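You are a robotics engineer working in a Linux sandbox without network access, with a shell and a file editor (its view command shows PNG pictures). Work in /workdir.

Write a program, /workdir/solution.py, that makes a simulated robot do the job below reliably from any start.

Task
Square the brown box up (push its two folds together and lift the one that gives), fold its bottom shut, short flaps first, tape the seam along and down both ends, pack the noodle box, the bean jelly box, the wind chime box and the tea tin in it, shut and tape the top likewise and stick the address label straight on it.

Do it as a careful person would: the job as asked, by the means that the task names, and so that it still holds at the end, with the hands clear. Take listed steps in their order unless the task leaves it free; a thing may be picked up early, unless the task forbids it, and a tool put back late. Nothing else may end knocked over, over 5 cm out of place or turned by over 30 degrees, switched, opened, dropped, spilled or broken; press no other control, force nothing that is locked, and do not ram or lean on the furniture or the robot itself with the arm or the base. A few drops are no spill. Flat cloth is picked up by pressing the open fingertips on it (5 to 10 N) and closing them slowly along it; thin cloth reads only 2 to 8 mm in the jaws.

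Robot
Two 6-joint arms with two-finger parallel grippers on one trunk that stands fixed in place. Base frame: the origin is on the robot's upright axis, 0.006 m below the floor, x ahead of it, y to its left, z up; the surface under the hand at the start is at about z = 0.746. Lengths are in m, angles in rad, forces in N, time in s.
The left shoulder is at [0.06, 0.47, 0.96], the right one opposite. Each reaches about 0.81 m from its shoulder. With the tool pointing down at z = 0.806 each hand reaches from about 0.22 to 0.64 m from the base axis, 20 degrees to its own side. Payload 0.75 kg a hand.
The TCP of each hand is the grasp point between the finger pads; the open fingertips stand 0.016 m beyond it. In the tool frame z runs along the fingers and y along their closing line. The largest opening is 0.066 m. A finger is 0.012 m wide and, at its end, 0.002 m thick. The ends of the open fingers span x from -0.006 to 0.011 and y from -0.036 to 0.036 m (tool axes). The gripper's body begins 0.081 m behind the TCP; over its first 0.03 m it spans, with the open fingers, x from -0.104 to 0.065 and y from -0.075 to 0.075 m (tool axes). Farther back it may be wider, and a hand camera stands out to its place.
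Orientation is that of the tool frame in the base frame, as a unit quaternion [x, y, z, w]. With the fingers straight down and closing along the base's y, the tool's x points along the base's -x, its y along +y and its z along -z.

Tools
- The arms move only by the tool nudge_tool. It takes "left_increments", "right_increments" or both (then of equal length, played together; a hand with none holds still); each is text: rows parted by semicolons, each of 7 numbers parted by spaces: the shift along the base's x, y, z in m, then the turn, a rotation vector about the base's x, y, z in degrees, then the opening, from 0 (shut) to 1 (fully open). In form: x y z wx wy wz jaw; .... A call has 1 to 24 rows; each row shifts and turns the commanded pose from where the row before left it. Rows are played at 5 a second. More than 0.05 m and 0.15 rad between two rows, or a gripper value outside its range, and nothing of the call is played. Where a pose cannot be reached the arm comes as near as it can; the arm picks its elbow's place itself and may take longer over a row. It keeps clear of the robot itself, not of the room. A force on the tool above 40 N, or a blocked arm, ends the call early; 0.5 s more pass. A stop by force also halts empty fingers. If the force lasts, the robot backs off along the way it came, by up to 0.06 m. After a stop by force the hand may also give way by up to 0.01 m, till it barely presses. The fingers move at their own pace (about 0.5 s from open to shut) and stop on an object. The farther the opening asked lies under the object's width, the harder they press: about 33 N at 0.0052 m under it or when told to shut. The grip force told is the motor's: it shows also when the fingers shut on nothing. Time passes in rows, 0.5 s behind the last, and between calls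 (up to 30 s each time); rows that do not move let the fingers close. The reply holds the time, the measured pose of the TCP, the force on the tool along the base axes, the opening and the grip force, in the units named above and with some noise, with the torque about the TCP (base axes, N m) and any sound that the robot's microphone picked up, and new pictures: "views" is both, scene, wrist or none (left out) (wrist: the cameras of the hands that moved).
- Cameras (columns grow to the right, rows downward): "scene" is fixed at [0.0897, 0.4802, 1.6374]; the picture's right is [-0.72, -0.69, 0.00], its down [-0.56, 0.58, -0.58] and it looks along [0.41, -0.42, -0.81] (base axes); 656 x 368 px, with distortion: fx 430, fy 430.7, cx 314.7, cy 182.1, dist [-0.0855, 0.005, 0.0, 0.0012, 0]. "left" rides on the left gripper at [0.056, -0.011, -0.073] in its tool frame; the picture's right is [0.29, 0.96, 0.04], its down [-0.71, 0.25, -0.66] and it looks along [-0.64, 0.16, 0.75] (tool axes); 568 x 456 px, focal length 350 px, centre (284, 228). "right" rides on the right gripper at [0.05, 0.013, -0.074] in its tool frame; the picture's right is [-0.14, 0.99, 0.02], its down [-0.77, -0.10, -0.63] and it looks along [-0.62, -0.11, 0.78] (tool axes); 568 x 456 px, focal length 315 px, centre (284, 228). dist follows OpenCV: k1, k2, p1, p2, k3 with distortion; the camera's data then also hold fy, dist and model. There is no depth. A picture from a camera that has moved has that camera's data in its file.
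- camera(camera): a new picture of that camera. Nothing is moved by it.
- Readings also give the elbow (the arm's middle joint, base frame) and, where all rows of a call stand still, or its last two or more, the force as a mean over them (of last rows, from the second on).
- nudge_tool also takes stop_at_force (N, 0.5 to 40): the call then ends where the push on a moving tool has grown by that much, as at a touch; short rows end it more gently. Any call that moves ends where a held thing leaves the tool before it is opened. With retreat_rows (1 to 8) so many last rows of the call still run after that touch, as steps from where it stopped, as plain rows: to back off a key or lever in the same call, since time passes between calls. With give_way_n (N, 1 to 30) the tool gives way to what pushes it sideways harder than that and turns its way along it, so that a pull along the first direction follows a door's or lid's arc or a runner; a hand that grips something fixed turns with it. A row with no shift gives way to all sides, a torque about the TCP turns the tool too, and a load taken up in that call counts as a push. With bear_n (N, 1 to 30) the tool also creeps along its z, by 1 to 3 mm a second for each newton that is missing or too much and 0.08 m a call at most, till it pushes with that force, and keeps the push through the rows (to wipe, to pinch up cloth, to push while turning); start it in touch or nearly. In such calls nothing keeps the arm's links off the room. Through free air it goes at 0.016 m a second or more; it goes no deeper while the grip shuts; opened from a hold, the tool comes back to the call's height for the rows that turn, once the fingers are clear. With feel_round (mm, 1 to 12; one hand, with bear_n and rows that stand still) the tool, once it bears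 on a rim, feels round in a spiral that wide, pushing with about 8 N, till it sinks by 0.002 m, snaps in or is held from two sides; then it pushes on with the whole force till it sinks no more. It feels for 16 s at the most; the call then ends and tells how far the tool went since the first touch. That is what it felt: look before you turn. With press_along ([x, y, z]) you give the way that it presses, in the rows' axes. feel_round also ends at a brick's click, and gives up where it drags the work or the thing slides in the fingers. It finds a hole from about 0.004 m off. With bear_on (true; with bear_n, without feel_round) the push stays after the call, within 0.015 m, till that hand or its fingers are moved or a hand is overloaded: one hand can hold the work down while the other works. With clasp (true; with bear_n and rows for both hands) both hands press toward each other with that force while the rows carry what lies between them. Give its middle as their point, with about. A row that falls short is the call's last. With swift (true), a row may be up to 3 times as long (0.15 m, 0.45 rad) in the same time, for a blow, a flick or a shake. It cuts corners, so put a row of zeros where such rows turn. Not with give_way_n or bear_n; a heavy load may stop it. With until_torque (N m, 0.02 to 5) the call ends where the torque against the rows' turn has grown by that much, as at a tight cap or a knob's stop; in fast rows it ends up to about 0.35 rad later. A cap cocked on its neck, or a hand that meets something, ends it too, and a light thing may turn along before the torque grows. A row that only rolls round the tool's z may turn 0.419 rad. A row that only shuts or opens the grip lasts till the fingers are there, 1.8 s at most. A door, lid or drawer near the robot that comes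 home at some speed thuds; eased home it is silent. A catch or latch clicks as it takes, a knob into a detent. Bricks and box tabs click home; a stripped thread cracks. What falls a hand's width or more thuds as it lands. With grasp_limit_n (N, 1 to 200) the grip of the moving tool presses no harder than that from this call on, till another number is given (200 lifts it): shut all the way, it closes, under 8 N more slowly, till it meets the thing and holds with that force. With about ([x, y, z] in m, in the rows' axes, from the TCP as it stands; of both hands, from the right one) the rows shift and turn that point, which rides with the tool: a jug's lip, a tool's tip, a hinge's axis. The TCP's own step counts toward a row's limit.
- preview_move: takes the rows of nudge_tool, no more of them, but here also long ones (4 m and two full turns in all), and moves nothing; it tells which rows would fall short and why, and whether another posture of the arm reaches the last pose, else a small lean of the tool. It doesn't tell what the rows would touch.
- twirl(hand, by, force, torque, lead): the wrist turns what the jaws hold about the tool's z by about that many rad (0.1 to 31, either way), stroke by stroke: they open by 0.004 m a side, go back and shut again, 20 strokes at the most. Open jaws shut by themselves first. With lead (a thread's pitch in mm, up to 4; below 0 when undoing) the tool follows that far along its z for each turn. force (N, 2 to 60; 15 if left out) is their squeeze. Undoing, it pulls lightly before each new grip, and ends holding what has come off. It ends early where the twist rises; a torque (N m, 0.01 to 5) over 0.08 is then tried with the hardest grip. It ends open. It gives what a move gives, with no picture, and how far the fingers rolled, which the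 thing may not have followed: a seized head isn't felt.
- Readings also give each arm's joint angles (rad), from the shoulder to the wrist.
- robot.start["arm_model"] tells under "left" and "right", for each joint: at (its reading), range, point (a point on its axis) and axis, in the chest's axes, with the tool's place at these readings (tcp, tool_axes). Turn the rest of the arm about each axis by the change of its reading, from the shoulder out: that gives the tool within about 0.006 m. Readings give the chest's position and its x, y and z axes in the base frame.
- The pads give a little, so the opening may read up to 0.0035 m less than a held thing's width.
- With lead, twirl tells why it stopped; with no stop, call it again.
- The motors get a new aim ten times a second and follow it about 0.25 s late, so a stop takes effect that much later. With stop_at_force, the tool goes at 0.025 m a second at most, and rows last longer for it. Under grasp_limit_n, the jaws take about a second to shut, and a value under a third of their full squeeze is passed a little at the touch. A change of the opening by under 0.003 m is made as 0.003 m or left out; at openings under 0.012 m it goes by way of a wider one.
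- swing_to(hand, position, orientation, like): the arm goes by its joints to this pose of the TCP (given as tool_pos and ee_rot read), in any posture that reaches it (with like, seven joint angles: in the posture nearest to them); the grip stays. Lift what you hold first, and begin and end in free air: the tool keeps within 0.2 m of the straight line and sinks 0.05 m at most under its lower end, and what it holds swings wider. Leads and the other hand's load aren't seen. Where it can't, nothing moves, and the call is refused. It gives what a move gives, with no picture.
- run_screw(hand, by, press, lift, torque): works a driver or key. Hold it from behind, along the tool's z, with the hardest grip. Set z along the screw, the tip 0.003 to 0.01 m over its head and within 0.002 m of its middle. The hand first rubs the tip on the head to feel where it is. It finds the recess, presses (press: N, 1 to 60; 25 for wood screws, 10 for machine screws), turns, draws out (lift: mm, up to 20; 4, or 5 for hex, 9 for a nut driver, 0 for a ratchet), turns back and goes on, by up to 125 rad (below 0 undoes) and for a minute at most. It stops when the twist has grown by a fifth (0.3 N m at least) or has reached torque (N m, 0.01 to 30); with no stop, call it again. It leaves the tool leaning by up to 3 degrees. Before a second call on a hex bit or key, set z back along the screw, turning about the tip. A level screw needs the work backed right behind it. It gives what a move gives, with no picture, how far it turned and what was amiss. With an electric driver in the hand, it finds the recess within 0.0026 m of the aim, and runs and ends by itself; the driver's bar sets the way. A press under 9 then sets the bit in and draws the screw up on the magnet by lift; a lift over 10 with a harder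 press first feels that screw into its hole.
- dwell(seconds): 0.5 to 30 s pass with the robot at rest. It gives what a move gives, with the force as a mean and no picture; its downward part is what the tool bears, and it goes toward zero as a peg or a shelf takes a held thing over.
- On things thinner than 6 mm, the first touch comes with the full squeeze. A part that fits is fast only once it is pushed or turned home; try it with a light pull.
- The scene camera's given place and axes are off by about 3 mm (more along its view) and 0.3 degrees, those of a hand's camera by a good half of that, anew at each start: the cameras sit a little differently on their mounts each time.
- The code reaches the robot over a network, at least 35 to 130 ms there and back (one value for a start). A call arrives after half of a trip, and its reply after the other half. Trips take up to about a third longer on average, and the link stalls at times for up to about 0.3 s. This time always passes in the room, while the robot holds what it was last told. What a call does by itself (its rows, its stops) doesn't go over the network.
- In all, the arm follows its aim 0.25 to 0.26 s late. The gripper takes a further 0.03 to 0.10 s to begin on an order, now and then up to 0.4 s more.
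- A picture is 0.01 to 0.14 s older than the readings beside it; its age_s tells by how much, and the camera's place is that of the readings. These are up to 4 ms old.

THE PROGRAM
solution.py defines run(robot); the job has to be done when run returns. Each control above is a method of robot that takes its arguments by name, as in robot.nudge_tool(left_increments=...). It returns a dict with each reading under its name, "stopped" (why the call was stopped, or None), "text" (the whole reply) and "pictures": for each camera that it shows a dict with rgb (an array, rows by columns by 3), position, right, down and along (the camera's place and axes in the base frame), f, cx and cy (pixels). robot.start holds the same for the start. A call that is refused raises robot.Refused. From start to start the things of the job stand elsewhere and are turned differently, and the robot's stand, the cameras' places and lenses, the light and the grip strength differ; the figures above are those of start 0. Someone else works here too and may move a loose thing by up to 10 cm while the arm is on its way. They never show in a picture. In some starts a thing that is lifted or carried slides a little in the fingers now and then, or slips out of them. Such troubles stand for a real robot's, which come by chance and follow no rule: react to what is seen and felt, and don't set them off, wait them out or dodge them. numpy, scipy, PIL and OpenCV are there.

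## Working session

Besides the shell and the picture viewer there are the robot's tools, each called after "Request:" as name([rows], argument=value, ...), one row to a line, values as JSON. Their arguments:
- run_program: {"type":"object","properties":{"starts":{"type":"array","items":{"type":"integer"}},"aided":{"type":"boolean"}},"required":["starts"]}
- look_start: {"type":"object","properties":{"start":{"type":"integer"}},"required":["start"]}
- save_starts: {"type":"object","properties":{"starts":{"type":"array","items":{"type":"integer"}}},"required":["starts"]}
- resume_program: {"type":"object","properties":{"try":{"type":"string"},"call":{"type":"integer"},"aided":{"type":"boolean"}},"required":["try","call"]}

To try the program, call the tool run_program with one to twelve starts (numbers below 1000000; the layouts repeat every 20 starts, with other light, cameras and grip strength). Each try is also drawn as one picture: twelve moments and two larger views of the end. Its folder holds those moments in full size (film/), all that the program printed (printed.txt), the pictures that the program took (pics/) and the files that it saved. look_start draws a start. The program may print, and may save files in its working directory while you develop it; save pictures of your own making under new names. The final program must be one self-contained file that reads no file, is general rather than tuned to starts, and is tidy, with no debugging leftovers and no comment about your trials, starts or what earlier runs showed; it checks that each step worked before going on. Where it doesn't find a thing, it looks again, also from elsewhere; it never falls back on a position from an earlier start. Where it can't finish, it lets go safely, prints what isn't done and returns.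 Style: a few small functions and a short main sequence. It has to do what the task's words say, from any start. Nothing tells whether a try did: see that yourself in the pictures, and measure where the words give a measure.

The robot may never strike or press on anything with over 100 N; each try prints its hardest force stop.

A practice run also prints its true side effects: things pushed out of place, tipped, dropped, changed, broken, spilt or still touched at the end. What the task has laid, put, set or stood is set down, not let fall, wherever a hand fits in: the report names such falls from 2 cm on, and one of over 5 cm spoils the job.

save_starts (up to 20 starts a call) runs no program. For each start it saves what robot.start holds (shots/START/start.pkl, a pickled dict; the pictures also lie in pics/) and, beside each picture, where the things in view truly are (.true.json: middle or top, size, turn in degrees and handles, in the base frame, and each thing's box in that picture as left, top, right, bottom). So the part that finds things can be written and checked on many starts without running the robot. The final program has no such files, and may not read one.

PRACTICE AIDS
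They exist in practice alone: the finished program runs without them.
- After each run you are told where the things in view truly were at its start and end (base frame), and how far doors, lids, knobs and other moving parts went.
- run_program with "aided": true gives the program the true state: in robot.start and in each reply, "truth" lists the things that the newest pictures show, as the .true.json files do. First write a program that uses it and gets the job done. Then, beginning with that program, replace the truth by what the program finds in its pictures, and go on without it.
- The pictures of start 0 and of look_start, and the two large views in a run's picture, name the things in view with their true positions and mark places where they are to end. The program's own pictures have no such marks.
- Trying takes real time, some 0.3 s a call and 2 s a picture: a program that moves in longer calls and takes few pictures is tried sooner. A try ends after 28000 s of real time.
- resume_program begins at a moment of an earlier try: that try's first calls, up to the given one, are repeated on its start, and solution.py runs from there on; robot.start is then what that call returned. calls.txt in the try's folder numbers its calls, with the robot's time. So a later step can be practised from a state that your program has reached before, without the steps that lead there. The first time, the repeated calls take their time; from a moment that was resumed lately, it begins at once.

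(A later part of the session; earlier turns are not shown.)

```bash
cd /workdir; wc -l src/*.py dev/*.py; cat src/a_geom.py src/b_arm.py
```

```text
   152 src/a_geom.py
   356 src/b_arm.py
   258 src/c_view.py
   134 src/d_things.py
   197 src/e_bench.py
   176 src/f_hands.py
   340 src/g_box.py
   142 src/h_tape.py
    43 src/i_label.py
    44 dev/data.py
    49 dev/dry.py
    33 dev/dry_more.py
     8 dev/ed.py
   101 dev/lab.py
    25 dev/layouts.py
     8 dev/main_runner.py
    13 dev/mont.py
   110 dev/tr.py
  2189 total
"""Makes up a shipping box with two arms, packs it, tapes it shut and labels it.

Poses are 4 x 4 matrices in the robot's base frame. Lengths are in m, joint angles in rad and
all other angles in degrees.
"""
import itertools
import re
from collections import namedtuple
from functools import cached_property, lru_cache, partial

import cv2
import numpy as np
from scipy.optimize import least_squares
from scipy.spatial import cKDTree
from scipy.spatial.transform import Rotation


class Trouble(Exception):
    """A step did not work."""


# ---------------------------------------------------------------- geometry

X, Y, Z = np.eye(3)
BASE = np.eye(4)
CUBE = np.array(list(itertools.product((-0.5, 0.5), repeat=3)))
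DRUM = np.array([(np.cos(a) / 2, np.sin(a) / 2, z) for z in (-0.5, 0.5) for a in np.arange(24) * np.pi / 12])


def vec(*values):
    return np.array(values, float)


def norm(v):
    return float(np.linalg.norm(v))


def unit(v):
    return np.asarray(v, float) / norm(v)


def sin(degrees):
    return np.sin(np.radians(degrees))


def cos(degrees):
    return np.cos(np.radians(degrees))


def wrap(degrees, period=360):
    return (degrees + period / 2) % period - period / 2


def rot(rotation_vector):
    return cv2.Rodrigues(np.asarray(rotation_vector, float))[0]


def rotvec(T):
    return Rotation.from_matrix(T[:3, :3]).as_rotvec()


def pose(p, R=BASE[:3, :3]):
    T = np.eye(4)
    T[:3, :3], T[:3, 3] = R, p
    return T


def shift(*p):
    return pose(np.ravel(p))


def turn(axis, degrees):
    return pose(0, rot(axis * np.radians(degrees)))


def level(x, y, z, yaw):
    """The pose of a thing that lies level."""
    return shift(x, y, z) @ turn(Z, yaw)


def yaw_of(T):
    return float(np.degrees(np.arctan2(T[1, 0], T[0, 0])))


def inv(T):
    return pose(-T[:3, :3].T @ T[:3, 3], T[:3, :3].T)


def apply(T, points):
    return np.asarray(points, float) @ T[:3, :3].T + T[:3, 3]


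def pointing(p, z, y):
    """The pose at p with its z axis along z and its y axis as near to y as can be."""
    z = unit(z)
    x = unit(np.cross(y, z))
    return pose(p, np.column_stack([x, np.cross(z, x), z]))


def blend(A, B, t):
    return pose(A[:3, 3] * (1 - t) + B[:3, 3] * t, rot(rotvec(B @ inv(A)) * t) @ A[:3, :3])


def apart(A, B):
    """Distance and angle (rad) between two poses."""
    return vec(norm(A[:3, 3] - B[:3, 3]), np.arccos(np.clip((np.sum(A[:3, :3] * B[:3, :3]) - 1) / 2, -1, 1)))


class Block(namedtuple("Block", "T size shape", defaults=[CUBE])):
    """A cuboid or a cylinder, centred on its pose."""

    @property
    def corners(self):
        return apply(self.T, self.shape * self.size)

    @property
    def skin(self):
        return skin(self.corners) if len(self.shape) == len(CUBE) else self.corners

    def moved(self, T):
        return self._replace(T=T @ self.T)

    def gaps(self, points):
        """How far outside each of the points lies."""
        local = np.abs((points - self.T[:3, 3]) @ self.T[:3, :3]).T
        if len(self.shape) > len(CUBE):
            local[0], local[1] = np.hypot(local[0], local[1]), 0
        x, y, z = local - self.size[:, None] / 2
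        return (np.sqrt(np.maximum(x, 0) ** 2 + np.maximum(y, 0) ** 2 + np.maximum(z, 0) ** 2)
                + np.minimum(np.maximum(np.maximum(x, y), z), 0))


def span(T, low, high, shape=CUBE):
    """The block between two opposite corners that are given in the frame T."""
    return Block(T @ shift(np.add(low, high) / 2), np.abs(np.subtract(high, low)), shape)


def skin(corners, spacing=0.012):
    """Points all over the faces of a body with eight corners."""
    counts = [int(norm(corners[k] - corners[0]) / spacing) + 2 for k in (4, 2, 1)]
    grid = np.array(list(itertools.product(*(np.linspace(-1, 1, n) for n in counts))))
    grid = grid[np.abs(grid).max(1) > 0.999]
    return np.prod(0.5 + grid[:, None] * CUBE, axis=2) @ corners


def clearance(points, blocks, enough=0.03):
    """The least gap between the points and the blocks; a gap over `enough` counts as that."""
    middle = points.mean(0, keepdims=True)
    reach = np.sqrt(np.square(points - middle).sum(1).max()) + enough
    return min([enough] + [block.gaps(points).min() for block in blocks if block.gaps(middle) < reach])


# ---------------------------------------------------------------- arms

UPPER_ARM, FOREARM, HAND, CRANK = 0.3059, 0.300, 0.200, 0.1965
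JOINT_LOW = vec(-3.0, -1.78, 0.06, -3.0, -1.8, -3.0)
JOINT_HIGH = vec(3.0, 1.19, 3.05, 3.0, 2.15, 3.0)
FRICTION = vec(0.0026, 0.009, 0.007, 0.002, 0.004, 0.003)  # how far a joint trails its command
LOAD_FRICTION = vec(0, 0.44, 0, 0, 0, 0)  # and how much more, as a share of its sag
STIFFNESS = vec(110, 230, 700, 85, 140, 16)  # N m / rad
LEVER = vec(0.5, 0.5, 0.4, 0.2, 0.22, 0.12)  # about how far a joint moves the hand, m / rad
PARKED = vec(-0.1, -0.4, 1.8, 0, 1.6, 0)
OPEN = 0.066
TIP = shift(0.003, 0, 0.016)  # midway between the fingertips, in the tool frame

Plan = namedtuple("Plan", "cost q way opening choice")


def tip_at(T, p, z, y):
    """The tool pose with the fingertips at p, the fingers along z and closing along y, all in the frame T."""
    return T @ pointing(p, z, y) @ inv(TIP)


def finger_parts(opening):
    """The corners of the two fingers in the tool frame."""
    sections = [((-0.002, 0.008), (0.0, 0.002), 0.016), ((-0.03, 0.03), (0.005, 0.031), -0.054),
                ((-0.03, 0.03), (0.0, 0.031), -0.072)]
    return [np.array([(xs[i], side * (opening / 2 + ys[j]), z) for i in (0, 1) for j in (0, 1) for xs, ys, z in ends])
            for side in (-1, 1) for ends in zip(sections, sections[1:])]


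PALM = [span(BASE, low, high).corners for low, high in (
    ((-0.02, -0.075, -0.096), (0.02, 0.075, -0.072)), ((-0.035, -0.04, -0.2), (0.035, 0.04, -0.096)),
    ((0.02, -0.03, -0.11), (0.068, 0.03, -0.067)), ((-0.117, -0.027, -0.145), (-0.035, 0.027, -0.092)))]


@lru_cache(maxsize=None)
def hand_skin(opening):
    return np.vstack([skin(part, 0.011) for part in finger_parts(opening)] + [skin(part, 0.016) for part in PALM])


class Arm:
    """Kinematics and state of one arm. Joint angles are the true ones unless named otherwise."""

    def __init__(self, name, start):
        self.name = name
        self.sign = -1.0 if name == "left" else 1.0
        self.shoulder = np.add(start["chest position"], start["arm_model"][name]["point"][1])
        tool = pose(start[name + "_tool_pos"], Rotation.from_quat(start[name + "_ee_rot"]).as_matrix())
        self.camera = inv(tool) @ camera_pose(start["pictures"][name])
        self.mount_error = BASE
        self.offset = np.zeros(6)  # true joint angles less their readings
        self.opening, self.busy = OPEN, False  # it is busy while it holds the box down
        self.carry()
        self.read(start)
        self.lose_track()

    def read(self, reply):
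        self.reading = np.delete(reply[self.name + "_joint angles"], 2)
        self.width, self.squeeze = reply[self.name + "_gripper_width"], reply[self.name + "_grasp_force"]

    def lose_track(self):
        """Guess the commanded pose from the readings, till the next swing sets it anew."""
        self.lost = True
        self.trim = np.zeros(6)  # lasting difference between reading and command
        self.lead = np.zeros(6)  # how far the command runs ahead to overcome friction
        self.wanted = self.reading
        self.command = self.step_to(self.q)

    def carry(self, thing=None):
        """Note what the hand holds, given in the tool frame."""
        self.held, self.cargo, self.weight = (thing, thing.blocks(), thing.kind.weight) if thing else (None, [], 0.0)
        self.cargo_skin = [block.skin for block in self.cargo]

    @property
    def q(self):
        return self.reading + self.offset

    @property
    def goal(self):
        return self.wanted + self.offset

    @property
    def at(self):
        """Where the tool is."""
        return self.fk(self.q)

    @property
    def aim(self):
        """Where the tool was last sent."""
        return self.fk(self.goal)

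    def links(self, q):
        """Elbow, wrist and tool pose."""
        base = rot(Z * self.sign * q[0])
        elbow = self.shoulder + base @ vec(np.sin(q[1] + CRANK), 0, np.cos(q[1] + CRANK)) * UPPER_ARM
        fore = base @ rot(Y * (q[1] + q[2]))
        wrist = elbow + fore[:, 2] * FOREARM
        R = fore @ rot(Z * self.sign * q[3]) @ rot(Y * q[4]) @ rot(Z * self.sign * q[5])
        return elbow, wrist, pose(wrist + R[:, 2] * HAND, R)

    def fk(self, q):
        return self.links(q)[2]

    def postures(self, T):
        """All joint angles that put the tool at T."""
        w = T[:3, 3] - T[:3, 2] * HAND - self.shoulder
        d = norm(w)
        if not 0.19 < d < UPPER_ARM + FOREARM - 0.006:
            return []
        yaw, lean = np.arctan2(w[1], w[0]), np.arctan2(np.hypot(w[0], w[1]), w[2])
        upper = lean - np.arccos((UPPER_ARM ** 2 + d * d - FOREARM ** 2) / (2 * UPPER_ARM * d)) - CRANK
        fore = lean + np.arccos((FOREARM ** 2 + d * d - UPPER_ARM ** 2) / (2 * FOREARM * d))
        M = (rot(Z * yaw) @ rot(Y * fore)).T @ T[:3, :3]
        both = [vec(self.sign * yaw, upper, fore - upper, self.sign * np.arctan2(k * M[1, 2], k * M[0, 2]),
                    k * np.arccos(np.clip(M[2, 2], -1, 1)), self.sign * np.arctan2(k * M[2, 1], -k * M[2, 0]))
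                for k in (1, -1)]
        return [q for q in both if np.all((JOINT_LOW < q - self.offset) & (q - self.offset < JOINT_HIGH))]

    def ik(self, T, near):
        found = self.postures(T)
        if not found:
            raise Trouble(f"the {self.name} hand cannot reach {T[:3, 3].round(3)}")
        return min(found, key=lambda q: np.abs(q - near).sum())

    def strain(self, q):
        """How awkward a posture is: stretched out, near a straight wrist or near a stop. 1 is the most to use."""
        stretch = norm(self.links(q)[1] - self.shoulder) + 0.009 * self.weight
        to_stop = np.minimum(q - self.offset - JOINT_LOW, JOINT_HIGH - q + self.offset).min()
        return max((stretch - 0.5) / 0.075, (0.45 - abs(q[4] - self.offset[4])) / 0.25, (0.3 - to_stop) / 0.27, 0)

    def give(self, q, force, point):
        """How far the joints give under a force at a point of the tool frame."""
        elbow, wrist, T = self.links(q)
        across = rot(Z * self.sign * q[0]) @ Y
        axes = [Z * self.sign, across, across, unit(wrist - elbow) * self.sign,
                T[:3, :3] @ rot(-Z * self.sign * q[5]) @ Y, T[:3, 2] * self.sign]
        levers = apply(T, point) - [self.shoulder, self.shoulder, elbow, wrist, wrist, wrist]
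        return np.sum(np.cross(levers, force) * axes, axis=1) / STIFFNESS

    def pressing(self, T, force, point=TIP[:3, 3]):
        """The pose to aim at so that the tool, held up at T, presses with that force."""
        return next((self.fk(q + self.give(q, force, point)) for q in self.postures(T)), T)

    def sag(self, q):
        """How far the joints give under the weight of the arm and its cargo."""
        elbow, wrist, T = self.links(q)
        out = rot(Z * self.sign * q[0]) @ X
        hand, fore = T[:3, 3] - wrist, unit(wrist - elbow)
        pitch_axis = T[:3, :3] @ rot(-Z * self.sign * q[5]) @ Y
        a, b, c = (elbow - self.shoulder) @ out, (wrist - elbow) @ out, hand @ out
        own = vec(0, 0.065 * a + 0.012 * b + 0.016 * c + 0.0065, 0.008 * (b + c) + 0.0036,
                  -0.04 * self.sign * np.cross(fore, hand)[2], -0.017 * np.cross(pitch_axis, hand)[2], 0)
        return own + (self.give(q, -self.weight * Z, self.cargo[0].T[:3, 3]) if self.weight else 0)

    def step_to(self, q):
        """Make q the goal and return the command that brings the arm there."""
        sag = self.sag(q)
        friction = FRICTION + LOAD_FRICTION * sag
        self.lead = np.clip(self.lead + 4 * (q - self.goal), -friction, friction)
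        self.wanted = q - self.offset
        return self.fk(self.wanted + self.lead - sag - self.trim)

    def hand_points(self, T, opening):
        """Points on the hand and its cargo."""
        return apply(T, np.vstack([hand_skin(round(opening, 3))] + self.cargo_skin))

    def limbs(self, q):
        """Upper arm and forearm as blocks."""
        elbow, wrist, _ = self.links(q)
        across = rot(Z * self.sign * q[0]) @ Y
        return [Block(pointing((a + b) / 2, b - a, across), vec(thick, 0.09, 0.35))
                for a, b, thick in ((self.shoulder, elbow, 0.13), (elbow, wrist, 0.07))]

    def blocks(self, q):
        """The whole arm as an obstacle."""
        T = self.fk(q)
        hand = [span(T, part.min(0), part.max(0)) for part in finger_parts(self.opening) + PALM]
        return hand + self.limbs(q) + [block.moved(T) for block in self.cargo]

    def choose(self, way_of, blocks, touched=(), breaks=(), **ranges):
        """The best of the ways way_of(**choice), for all choices from the ranges; early values are preferred.

        A way is a list of tool poses, with free travel at its breaks; one of the ranges is the opening. Only the ends of the fingers may come
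        near the touched blocks. A cost over 1 tells that the way is too tight or too far off.
        """
        best = Plan(np.inf, None, [self.aim], self.opening, None)
        for ranks in sorted(itertools.product(*(range(len(values)) for values in ranges.values())), key=sum):
            if 0.02 * sum(ranks) > best.cost:
                break
            choice = {name: values[k] for (name, values), k in zip(ranges.items(), ranks)}
            way, points = way_of(**choice), hand_skin(round(choice["opening"], 3))
            efforts = [self.effort(part) for part in np.split(np.array(way), breaks)]
            cost, q = max(effort for effort, _ in efforts) + 0.02 * sum(ranks), efforts[0][1]
            tight = 0.0
            for T in way:
                if cost + tight < best.cost:
                    room = min(clearance(self.hand_points(T, choice["opening"]), blocks),
                               clearance(apply(T, points[points[:, 2] < -0.03]), touched))
                    tight = max(tight, max(1.2 - room / 0.012, 0) ** 2)
            if cost + tight < best.cost:
                best = Plan(cost + tight, q, way, choice["opening"], choice)
        return best

    def follow(self, way, q):
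        """The postures along a way that is begun in the posture q."""
        return list(itertools.accumulate(way[1:], lambda near, T: self.ik(T, near), initial=q))

    def effort(self, way):
        """How hard it is on the arm to follow a way, and the posture to begin it in."""
        options = [(np.inf, None)]
        for q in self.postures(way[0]):
            try:
                path = self.follow(way, q)
            except Trouble:
                continue
            flips = any(np.abs(b - a)[3:].max() > 1.2 + 1.5 * apart(A, B)[1]
                        for a, b, A, B in zip(path, path[1:], way, way[1:]))
            if not flips:
                options.append((0.7 * max(map(self.strain, path)) ** 3 + 0.08 * norm((q - self.goal) * LEVER), q))
        return min(options, key=lambda option: option[0])

    def exits(self, q):
        """Short chains of postures that lead from q out into free air."""
        T = self.fk(q)
        inward = unit((self.shoulder - T[:3, 3]) * (1, 1, 0))
        chains = [[q]]
        for back, up in itertools.product((0, 0.05), (0, 0.06, 0.14, 0.24)):
            steps = [-back * T[:3, 2]] * (back > 0) + [-back * T[:3, 2] + up * (Z + inward * up)] * (up > 0)
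            if steps and all(self.postures(shift(step) @ T) for step in steps):
                chains.append([q] + [self.ik(shift(step) @ T, q) for step in steps])
        chains = [chain for chain in chains if all(self.strain(k) < max(1, self.strain(q)) for k in chain[1:])]
        return chains + [chain + [vec(chain[-1][0], -0.1, 1.6, *chain[-1][3:])] for chain in chains]

    def route(self, q, blocks):
        """The shortest chain of joint moves from the present goal to q that keeps clear of the blocks."""
        def room(k):
            forearm = self.limbs(k)[1].corners
            return min(clearance(self.hand_points(self.fk(k), max(self.opening, self.width)), blocks),
                       clearance(np.vstack(np.linspace(forearm[::2], forearm[1::2], 8)), blocks) + 0.01)

        @lru_cache(maxsize=None)
        def free(a, b):
            count = int(norm(np.subtract(a, b) * LEVER) / 0.014) + 2
            return all(room(k) > min(0.02, *(gap - 0.003 + 0.1 * norm((k - end) * LEVER) for end, gap in ends))
                       for k in np.random.default_rng(0).permutation(np.linspace(a, b, count)))

        ends = [(k, room(k)) for k in (self.goal, q)]
        chains = [out + back[::-1] for out, back in itertools.product(self.exits(self.goal), self.exits(q))]
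        for chain in sorted(chains, key=lambda chain: np.linalg.norm(np.diff(chain, axis=0) * LEVER, axis=1).sum()):
            if all(free(tuple(a), tuple(b)) for a, b in zip(chain, chain[1:])):
                return chain
        raise Trouble(f"there is no clear way for the {self.name} arm")


def row_text(A, B, opening):
    return " ".join(f"{v:.6f}" for v in (*(B - A)[:3, 3], *np.degrees(rotvec(B @ inv(A))), min(opening / OPEN, 1)))


class Motion:
    """Moves both arms."""

    def __init__(self, robot):
        self.robot, self.heard = robot, []
        self.left, self.right = self.arms = Arm("left", robot.start), Arm("right", robot.start)

    def other(self, arm):
        return self.right if arm is self.left else self.left

    def call(self, control, arms=(), **arguments):
        """Use one of the robot's controls, which moves the given arms."""
        try:
            reply = getattr(self.robot, control)(**arguments)
        except self.robot.Refused as refusal:
            raise Trouble(f"the robot refused a move: {refusal}")
        for arm in self.arms:
            arm.read(reply)
        self.heard += re.findall(r"\w+", "".join(re.findall(r"heard:(.*)", reply["text"])))
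        if reply["stopped"] or "out of reach" in reply["text"] and "grasp_limit_n" not in arguments:
            for arm in arms:
                arm.lose_track()
            raise Trouble(f"a move was cut short: {reply['stopped'] or 'out of reach'}")
        return reply

    def wait(self, seconds):
        self.call("dwell", seconds=seconds)

    def swing(self, arm, q):
        """Go to q through free air; this also makes the commanded pose known."""
        arm.command, arm.lost = arm.step_to(q), False
        self.call("swing_to", [arm], hand=arm.name, position=arm.command[:3, 3].tolist(),
                  orientation=Rotation.from_matrix(arm.command[:3, :3]).as_quat().tolist(),
                  like=np.insert(q - arm.offset, 2, 0).tolist())

    def play(self, paths, **options):
        """Follow joint paths, one for each arm that moves; the shorter path waits at its end."""
        rows = {arm: [] for arm in paths}
        for k in range(max(map(len, paths.values()))):
            targets = {arm: arm.step_to(path[min(k, len(path) - 1)]) for arm, path in paths.items()}
            parts = max(int(max(apart(arm.command, T) / (0.048, 0.145))) + 1 for arm, T in targets.items())
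            for arm, T in targets.items():
                way = [blend(arm.command, T, part / parts) for part in range(parts + 1)]
                rows[arm] += [row_text(A, B, arm.opening) for A, B in zip(way, way[1:])]
                arm.command = T
        count = len(next(iter(rows.values())))
        for chunk in np.array_split(np.arange(count), (count + 23) // 24):
            texts = {arm.name + "_increments": ";".join(rows[arm][k] for k in chunk) for arm in paths}
            self.call("nudge_tool", paths, **texts, **options)

    def move(self, ways, speed=0.1):
        """Go along straight lines through the given poses, the arms keeping in step."""
        paths = {arm: [arm.goal] for arm in ways}
        for targets in zip(*ways.values()):
            legs = {arm: (arm.fk(paths[arm][-1]), T) for arm, T in zip(ways, targets)}
            parts = max(int(max(apart(*leg) / (speed / 5, min(speed * 1.4, 0.13)))) + 1 for leg in legs.values())
            for (arm, leg), k in itertools.product(legs.items(), range(parts)):
                paths[arm].append(arm.ik(blend(*leg, (k + 1) / parts), paths[arm][-1]))
                if np.abs(paths[arm][-1] - paths[arm][-2]).max() > 0.7:
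                    raise Trouble(f"the {arm.name} wrist would flip")
        self.play({arm: path[1:] for arm, path in paths.items()})

    def go(self, arm, *way, speed=0.1):
        self.move({arm: way}, speed)

    def travel(self, arm, q, blocks):
        """Go to the posture q by a clear route."""
        blocks = blocks + self.other(arm).blocks(self.other(arm).q)
        arm.trim = arm.trim / 2
        for last_try in (False, False, True):
            chain = arm.route(q, blocks)
            pace = np.maximum(LEVER / (0.025 if arm.cargo else 0.045), 1 / 0.16)
            path = [k for a, b in zip(chain, chain[1:]) for k in np.linspace(a, b, int(norm((b - a) * pace)) + 2)[1:]]
            try:
                if arm.lost:
                    self.swing(arm, path[0])
                return self.play({arm: path})
            except Trouble:
                if last_try:
                    raise

    def settle(self, *arms):
        """In free air, take out what is left between goal and reading."""
        for _ in range(3):
            off = [arm for arm in arms if max(apart(arm.at, arm.aim) / (0.0025, 0.02)) > 1]
            if not off:
                return
            for arm in off:
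                error = arm.q - arm.goal
                arm.trim = np.clip(arm.trim + 0.6 * error, -0.04, 0.04)
                arm.lead = arm.lead - 4 * error
            self.play({arm: [arm.goal] for arm in off})

    def grip(self, arms, opening, force=200):
        for arm in arms:
            arm.opening = opening
        self.play({arm: [arm.goal] * 2 for arm in arms}, grasp_limit_n=force)
```

```bash
cd /workdir; cat src/c_view.py src/d_things.py
```

```text
# ---------------------------------------------------------------- pictures

MAP_CELL = 0.004
MAP = np.stack(np.meshgrid(np.arange(0.1, 0.9, MAP_CELL), np.arange(-0.75, 0.75, MAP_CELL), [0]), -1)[:, :, 0]


def camera_pose(picture):
    axes = np.column_stack([picture["right"], picture["down"], picture["along"]])
    return pose(picture["position"], Rotation.from_matrix(axes).as_matrix())


def ramp(values, zero, one):
    return np.clip((values - zero) / (one - zero), 0, 1)


def sample(image, pixels):
    """The image's values at a grid of pixels, NaN outside it."""
    grid = np.clip(pixels, -9, 9999).astype(np.float32)
    return cv2.remap(np.float32(image), grid[..., 0], grid[..., 1], cv2.INTER_LINEAR, borderValue=(np.nan,) * 3)


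class View:
    """A picture with its camera and with the arms' readings at that moment."""

    def __init__(self, picture, arms, arm=None):
        self.raw = np.asarray(picture["rgb"])
        self.f = vec(picture["f"], picture.get("fy", picture["f"]))
        self.c = vec(picture["cx"], picture["cy"]) - 0.5
        self.dist = np.array(picture.get("dist", np.zeros(5)), float)
        self.told, self.arm = camera_pose(picture), arm
        self.states = {other: (other.reading, other.width, other.cargo) for other in arms}
        self.white = np.ones(3)
        self.correct(BASE)

    def correct(self, scene_error):
        """Put the camera where it truly is."""
        if self.arm:
            reading = self.states[self.arm][0]
            self.T = self.arm.fk(reading + self.arm.offset) @ inv(self.arm.fk(reading)) @ self.told @ self.arm.mount_error
        else:
            self.T = self.told @ scene_error

    def project(self, points):
        v = (points - self.T[:3, 3]) @ self.T[:3, :3]
        depth = np.maximum(v[..., 2], 1e-3)
        x, y = v[..., 0] / depth, v[..., 1] / depth
        k1, k2, p1, p2, k3 = self.dist
        r2 = np.minimum(x * x + y * y, 2.0)
        gain = 1 + r2 * (k1 + r2 * (k2 + r2 * k3))
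        return np.stack([x * gain + 2 * p1 * x * y + p2 * (r2 + 2 * x * x),
                         y * gain + p1 * (r2 + 2 * y * y) + 2 * p2 * x * y], -1) * self.f + self.c

    def cover(self, bodies):
        """The pixels that convex bodies, each given by its corners, take up."""
        mask = np.zeros(self.raw.shape[:2], np.uint8)
        for corners in bodies:
            if apply(inv(self.T), corners)[:, 2].min() > -0.02:
                hull = cv2.convexHull(np.int32(np.clip(self.project(corners), -3e4, 3e4) * 8))
                cv2.fillConvexPoly(mask, hull, 1, shift=3)
        return mask

    def hidden(self, blocks=(), cargo=True):
        """The pixels that show the robot or one of the blocks."""
        bodies = [block.corners for block in blocks]
        for arm, (reading, width, held) in self.states.items():
            q = reading + arm.offset
            parts = finger_parts(width) + PALM * (arm is not self.arm) + [block.corners for block in held] * cargo
            bodies += [apply(arm.fk(q), part) for part in parts]
            bodies += [limb.corners for limb in arm.limbs(q) if arm is not self.arm]
        return cv2.dilate(self.cover(bodies), np.ones((7, 7) if self.arm else (3, 3))) > 0

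    def table_grey(self, height):
        """Colours of the grey pixels in the middle of the table, each scaled to a mean of 1."""
        grid = MAP[70:290:2, 50:140:2] + height * Z
        colours = sample(np.where(self.hidden()[..., None], np.nan, self.raw), self.project(grid)).reshape(-1, 3)
        high, low = colours.max(1), colours.min(1)
        colours = colours[(high < 248) & (low > 55) & (high < 1.45 * low)]
        return colours / colours.mean(1, keepdims=True)

    @cached_property
    def rgb(self):
        return np.float32(np.minimum(self.raw / self.white, 255 / self.white.max()))

    @cached_property
    def tint(self):
        """Hue (0 red, 60 yellow, 120 green, 240 blue) and strength of each pixel's colour."""
        r, g, b = cv2.split(np.log(cv2.GaussianBlur(self.rgb, (0, 0), 0.7) + 12))
        return cv2.cartToPolar(r - (g + b) / 2, (g - b) * 0.866, angleInDegrees=True)[::-1]

    @cached_property
    def lightness(self):
        """Each pixel's brightness against that of the picture's light parts."""
        grey = self.rgb.max(2)
        return grey / np.percentile(grey, 88)


def tinted(hue, spread, weakest, strongest=9.0):
    """A colour: a function that tells for each pixel of a view how like it is, from 0 to 1."""
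    def likeness(view):
        hues, strength = view.tint
        return (ramp(np.abs(wrap(hues - hue)), spread + 8, spread) * ramp(strength, 0.55 * weakest, weakest)
                * ramp(strength, 1.25 * strongest, strongest))
    return likeness


def dark(view):
    return ramp(view.lightness, 0.72, 0.58) * ramp(view.tint[1], 0.42, 0.3)


def not_dark(view):
    return 1 - dark(view)


def white(view):
    return ramp(view.lightness, 0.72, 0.86) * ramp(view.tint[1], 0.2, 0.12)


def printed(view):
    """Dark strokes on a light ground."""
    ground = cv2.morphologyEx(view.lightness, cv2.MORPH_CLOSE, np.ones((17, 17)))
    ink = ramp(view.lightness / ground, 0.8, 0.55) * ramp(ground, 0.7, 0.85) * ramp(view.tint[1], 0.25, 0.15)
    return ramp(cv2.blur(ink, (7, 7)), 0, 0.4)


def either(*colours):
    return lambda view: np.max([colour(view) for colour in colours], axis=0)


def both(*colours):
    return lambda view: np.min([colour(view) for colour in colours], axis=0)


def filled(colour):
    """The colour's patches together with what is printed on them."""
    def likeness(view):
        patches = cv2.morphologyEx(np.uint8(colour(view) > 0.5), cv2.MORPH_CLOSE, np.ones((3, 3)))
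        result = np.zeros(patches.shape, np.float32)
        for contour in cv2.findContours(patches, cv2.RETR_EXTERNAL, cv2.CHAIN_APPROX_SIMPLE)[0]:
            hull, (x, y, w, h) = cv2.convexHull(contour), cv2.boundingRect(contour)
            if patches[y:y + h, x:x + w].sum() > 0.22 * cv2.contourArea(hull):
                cv2.fillConvexPoly(result, hull, 1)
        return result
    return likeness


def from_above(views, colour, hidden, height):
    """How much of the colour each view shows in each cell of the map, taken at that height; NaN where it is not seen."""
    return np.array([sample(np.where(mask, np.nan, colour(view)), view.project(MAP + height * Z))
                     for view, mask in zip(views, hidden)])


def search(views, marks, hidden, yaws, allowed=1):
    """The few places (x, y and yaw) where a thing is most likely to lie.

    The marks are (block, colour) pairs of the thing at the origin. Each should show its colour, and its surroundings not.
    """
    maps = []
    for block, colour in marks:
        seen = from_above(views, colour, hidden, block.T[2, 3])
        maps.append(np.float32((np.nansum(seen, 0) + 0.05) / (np.isfinite(seen).sum(0) + 0.3)) ** 2)
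    peaks = []
    for yaw in yaws:
        score = allowed
        for (block, _), likeness in zip(marks, maps):
            outline = apply(turn(Z, yaw), block.corners)[:, :2] / MAP_CELL
            half = int(np.abs(outline).max()) + 8
            inside = np.zeros((2 * half + 1,) * 2, np.float32)
            cv2.fillConvexPoly(inside, cv2.convexHull(np.int32((outline + half) * 8)), 1, shift=3)
            around = cv2.dilate(inside, np.ones((15, 15))) - cv2.dilate(inside, np.ones((7, 7)))
            contrast = cv2.filter2D(likeness, -1, inside / inside.sum() - 1.7 * around / around.sum())
            score = score * (np.maximum(contrast, 0) + 0.02)
        cell = np.unravel_index(score.argmax(), score.shape)
        peaks.append(vec(score[cell], *MAP[cell][:2], yaw))
    places = []
    for peak in sorted(peaks, key=lambda peak: -peak[0]):
        if all(np.abs((peak[1:] - place) / (0.03, 0.03, 14)).max() > 1 for place in places):
            places.append(peak[1:])
    return places[:5]


def outline_points(view, bodies, hidden, merged):
    """Points on the visible outline of convex bodies, as weights on their corners, and the outward directions there."""
    pixels = view.project(np.vstack(bodies))
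    count = len(pixels)
    weights, normals, first = [np.zeros((0, count))], [np.zeros((0, 2))], 0
    for corners in bodies:
        hull = first + cv2.convexHull(np.float32(pixels[first:first + len(corners)]), returnPoints=False)[:, 0]
        first += len(corners)
        for i, j in zip(hull, np.roll(hull, -1)):
            edge = pixels[j] - pixels[i]
            if 1.5 < norm(edge) < 3000:
                t = np.linspace(0, 1, 2 * int(norm(edge) / 7) + 3)[1::2]
                weights.append(np.zeros((len(t), count)))
                weights[-1][:, i], weights[-1][:, j] = 1 - t, t
                normals.append(np.tile(unit((edge[1], -edge[0])), (len(t), 1)))
    weights, normals = np.vstack(weights), np.vstack(normals)
    if len(weights):
        at = view.project(weights @ np.vstack(bodies))[None]
        keep = (sample(hidden, at)[0] == 0) & (sample(view.cover(bodies * merged), at + 2.5 * normals)[0] < 0.3)
        weights, normals = weights[keep], normals[keep]
    return weights, normals


def find_edges(view, likeness, pixels, normals, reach, merged):
    """How far out along each normal the colour ends; NaN where it is not seen to end."""
    steps = np.arange(-reach - 5.0, reach + 6.0)
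    lines = pixels[:, None] + normals[:, None] * steps[:, None]
    beside = normals[:, None, ::-1] * (1.5, -1.5)
    like = sample(likeness, lines)
    rgb = np.mean([sample(view.rgb, lines + k * beside) for k in (-1, 0, 1)], axis=0)
    middle = np.arange(5, len(steps) - 5)
    inside, outside = (np.max([like[:, middle + side * k] for k in ks], axis=0) for side, ks in ((-1, (2, 3)), (1, (3,))))
    slope = np.nan_to_num(np.linalg.norm(np.gradient(rgb, axis=1), axis=2))
    sharp = np.sqrt(slope[:, middle] / (slope[:, middle] + 12))
    score = np.nan_to_num(inside - merged * outside) * sharp * (1 - 0.15 * np.abs(steps[middle]) / reach)
    score *= (slope[:, middle] >= slope[:, middle - 1]) & (slope[:, middle] >= slope[:, middle + 1])
    rows, best = np.arange(len(pixels)), middle[score.argmax(1)]
    before, peak, after = (slope[rows, best + k] for k in (-1, 0, 1))
    fraction = np.clip((before - after) / (2 * (before + after - 2 * peak) - 1e-6), -0.5, 0.5)
    return np.where(score.max(1) > 0.22, steps[best] + fraction, np.nan)


Fit = namedtuple("Fit", "values seen agreed share")


def fit(views, blocks_of, guess, doubt, colour, hidden, reaches=(16, 10, 5, 3, 2), merged=True):
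    """Adjust the values until the outline of blocks_of(values) lies on the colour's edges in the views.

    doubt tells how far off each guess may be. Unless they are merged, each block has an outline of its own.
    The result also tells how many outline points each view shows, how many of them agree, and their share in all.
    """
    likeness = [np.where(mask, np.nan, colour(view)) for view, mask in zip(views, hidden)]

    def bodies_at(change):
        return [block.corners for block in blocks_of(guess + change * doubt)]

    def misses(change):
        corners = np.vstack(bodies_at(change))
        return [np.sum((view.project(weights @ corners) - edge) * normals, axis=1) for view, weights, normals, edge in marks]

    def residuals(change):
        miss = np.nan_to_num(np.concatenate(misses(change))) / scale
        return np.r_[np.sign(miss) * np.sqrt(np.log1p(miss ** 2)) * 0.5, change]

    change = np.zeros(len(guess))
    for reach in reaches:
        bodies, marks, scale = bodies_at(change), [], max(reach / 4, 0.7)
        for view, like, mask in zip(views, likeness, hidden):
            weights, normals = outline_points(view, bodies, mask, merged)
            edge = view.project(weights @ np.vstack(bodies))
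            if len(edge):
                edge += normals * find_edges(view, like, edge, normals, reach if view.arm else reach // 3 + 2, merged)[:, None]
            marks.append((view, weights, normals, edge))
        change = least_squares(residuals, change, max_nfev=6, ftol=1e-3).x
    seen, agreed = np.transpose([(len(miss), np.sum(np.abs(miss) < 2)) for miss in misses(change)])
    return Fit(guess + change * doubt, seen, agreed, agreed.sum() / (seen.sum() + 10))


# ---------------------------------------------------------------- the things of the job

BROWN = tinted(36, 13, 0.26, 0.62)
CARD, FLAP = 0.004, 0.0813
SHORT, LONG = [0, 2], [1, 3]  # the walls, counted round the box from the one on its +x side
HALF = (0.115, 0.08, 0.115, 0.08)  # from the box's middle to the inside of each wall
HINGE = (0.0465, 0.0505, 0.0465, 0.0505)  # from the middle of each wall to its flaps


class Carton:
    """The brown box. Its x runs along the seams and its z toward the end that is being worked on."""

    def __init__(self, T, corner=2.0, upper=(0, 0, 0, 0), lower=(0, 0, 0, 0)):
        self.T, self.corner = T, corner  # the corner angle is 90 when the box is square
        self.upper, self.lower = vec(*upper), vec(*lower)  # how far each flap is folded inward

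    def wall(self, k):
        """The frame in the middle of a wall's inner face, with x outward."""
        if k in SHORT:
            return self.T @ turn(Z, 90 * k) @ level(HALF[k], 0, 0, self.corner - 90)
        return self.T @ turn(Z, 90 * k) @ shift(HALF[k] * sin(self.corner), -HALF[k] * cos(self.corner), 0)

    def walls(self):
        return [span(self.wall(k), (0, -HALF[k - 1], -HINGE[k]), (CARD, HALF[k - 1], HINGE[k])) for k in range(4)]

    def rim(self, k, end=1):
        return self.wall(k) @ shift(0, 0, end * HINGE[k])

    def hinge(self, k, end=1):
        """The frame in the middle of a flap's crease, with the flap along its z and x out of its outer face."""
        return self.rim(k, end) @ turn(Y, -self.upper[k] if end > 0 else self.lower[k])

    def flaps(self, end):
        return [span(self.hinge(k, end), (0, 0.0027 - HALF[k - 1], 0), (CARD, HALF[k - 1] - 0.0027, end * FLAP))
                for k in range(4)]

    def blocks(self):
        return self.walls() + self.flaps(1) + self.flaps(-1)

    def holds(self, thing):
        return bool(np.all(np.abs((inv(self.T) @ thing.T)[:2, 3]) < HALF[:2]))

    def at(self, T):
        return Carton(T, self.corner, self.upper, self.lower)

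    def resting(self, height):
        """The same box, raised or lowered so that it rests on that height."""
        return self.at(shift(0, 0, height - min(block.corners[:, 2].min() for block in self.blocks())) @ self.T)


def lying_carton(x, y, table, yaw, corner):
    return Carton(level(x, y, table + CARD + HALF[1] * sin(corner), yaw) @ turn(X, 90), corner)


BLUE, WINE = tinted(217, 12, 0.3), tinted(-1, 16, 0.27, 0.62)
CREAM = both(tinted(48, 16, 0.11, 0.3), lambda view: ramp(view.lightness, 0.4, 0.55))
GREEN, GOLD, MINT = tinted(103, 20, 0.2), tinted(52, 12, 0.25), tinted(145, 18, 0.15)
RED, ORANGE = tinted(2, 13, 0.62), tinted(35, 11, 0.75)


class Kind:
    """A loose thing. Its frame is on the table; the fingers close along its y."""

    size, yaws = vec(), range(0, 180, 5)
    spins, pitches = (0, 180), (0, 10, -10, 20, -20, 15, 25, 30, -30, 38, 45, 52, 60)  # how the hand may be turned and leant on it
    force, weight, merged = 12, 1.0, True

    def __init__(self, name, colour, **traits):
        self.__dict__.update(name=name, colour=colour, **traits)

    def bulk(self, size):
        """The room that it takes up."""
        return [Block(shift(0, 0, size[2] / 2), size, CUBE if len(self.yaws) > 1 else DRUM)]

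    def body(self, size):
        """The parts whose outline, in its colour, tells exactly where it is."""
        return self.bulk(size)

    @cached_property
    def marks(self):
        """The parts, with their colours, that tell it from other things."""
        return [(self.bulk(self.size)[0], filled(self.colour))]

    def hold(self, size):
        """Where the fingertips take it."""
        return vec(0, 0, size[2] - 0.018)

    def openings(self, size):
        return [min(size[1] + play, OPEN) for play in (0.015, 0.009)]


class Thing(namedtuple("Thing", "kind T size")):
    def blocks(self):
        return [block.moved(self.T) for block in self.kind.bulk(self.size)]

    def body(self):
        return [block.moved(self.T) for block in self.kind.body(self.size)]

    def moved(self, T):
        return self._replace(T=T @ self.T)

    def lying(self):
        return self._replace(T=level(*self.T[:3, 3], yaw_of(self.T)))


def patch(width, height, shape=CUBE):
    return Block(shift(0, 0, height), vec(width, width, 0), shape)


NOODLES = Kind("noodle box", BLUE, size=vec(0.17, 0.05, 0.032))
JELLY = Kind("bean jelly box", WINE, size=vec(0.125, 0.044, 0.03))
CHIME = Kind("wind chime box", either(CREAM, white), size=vec(0.055, 0.055, 0.054), spins=(0, 90, 180, 270),
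             yaws=range(0, 90, 5), marks=[(patch(0.054, 0.02), filled(CREAM)), (patch(0.024, 0.054), printed)], merged=False,
             body=lambda size: [Block(shift(0, 0, size[2] / 2), size), Block(shift(0, 0, size[2]), size * (1, 1, 0))])
TIN = Kind("tea tin", either(GREEN, GOLD), size=vec(0.05, 0.05, 0.07), spins=range(0, 360, 30), yaws=(0,),
           marks=[(patch(0.05, 0.015, DRUM), filled(GREEN)), (patch(0.05, 0.066, DRUM), filled(GOLD))])
GOODS = (NOODLES, JELLY, CHIME, TIN)

HANDLE = span(BASE, (-0.153, -0.028, 0.014), (-0.023, -0.006, 0.044))
ROLL = span(BASE, (-0.017, -0.045, 0.005), (0.091, 0.063, 0.054), DRUM)
HUB = span(BASE, (-0.001, -0.029, 0.054), (0.075, 0.047, 0.055), DRUM)
ROLLER = span(BASE, (0.1295, -0.0625, 0.003), (0.1535, -0.0385, 0.055), DRUM)
NOSE = span(BASE, (0.06, -0.055, 0.0), (0.14, -0.015, 0.055))
GUN = Kind("tape gun", either(RED, ORANGE), yaws=range(0, 360, 6), spins=(180, 175, 185, 170, 190), force=200, weight=4.7,
           marks=[(HUB, RED), (HANDLE, RED)], body=lambda size: [ROLL, HANDLE], openings=lambda size: [0.04],
           bulk=lambda size: [ROLL, ROLLER, NOSE, HANDLE], hold=lambda size: vec(-0.033, -0.017, 0.021))

SHEET = span(BASE, (-0.038, -0.057, 0.075), (0.038, 0.057, 0.0755))
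HEADER = span(BASE, (-0.038, 0.037, 0.075), (0.038, 0.057, 0.075))
FEEDER = span(BASE, (-0.06, -0.033, 0), (0.06, 0.085, 0.075))
LABEL = Kind("address label", either(white, MINT), yaws=range(0, 360, 6), body=lambda size: [SHEET],
             marks=[(SHEET, either(white, MINT)), (HEADER, MINT), (FEEDER, filled(dark))], bulk=lambda size: [SHEET, FEEDER])
```

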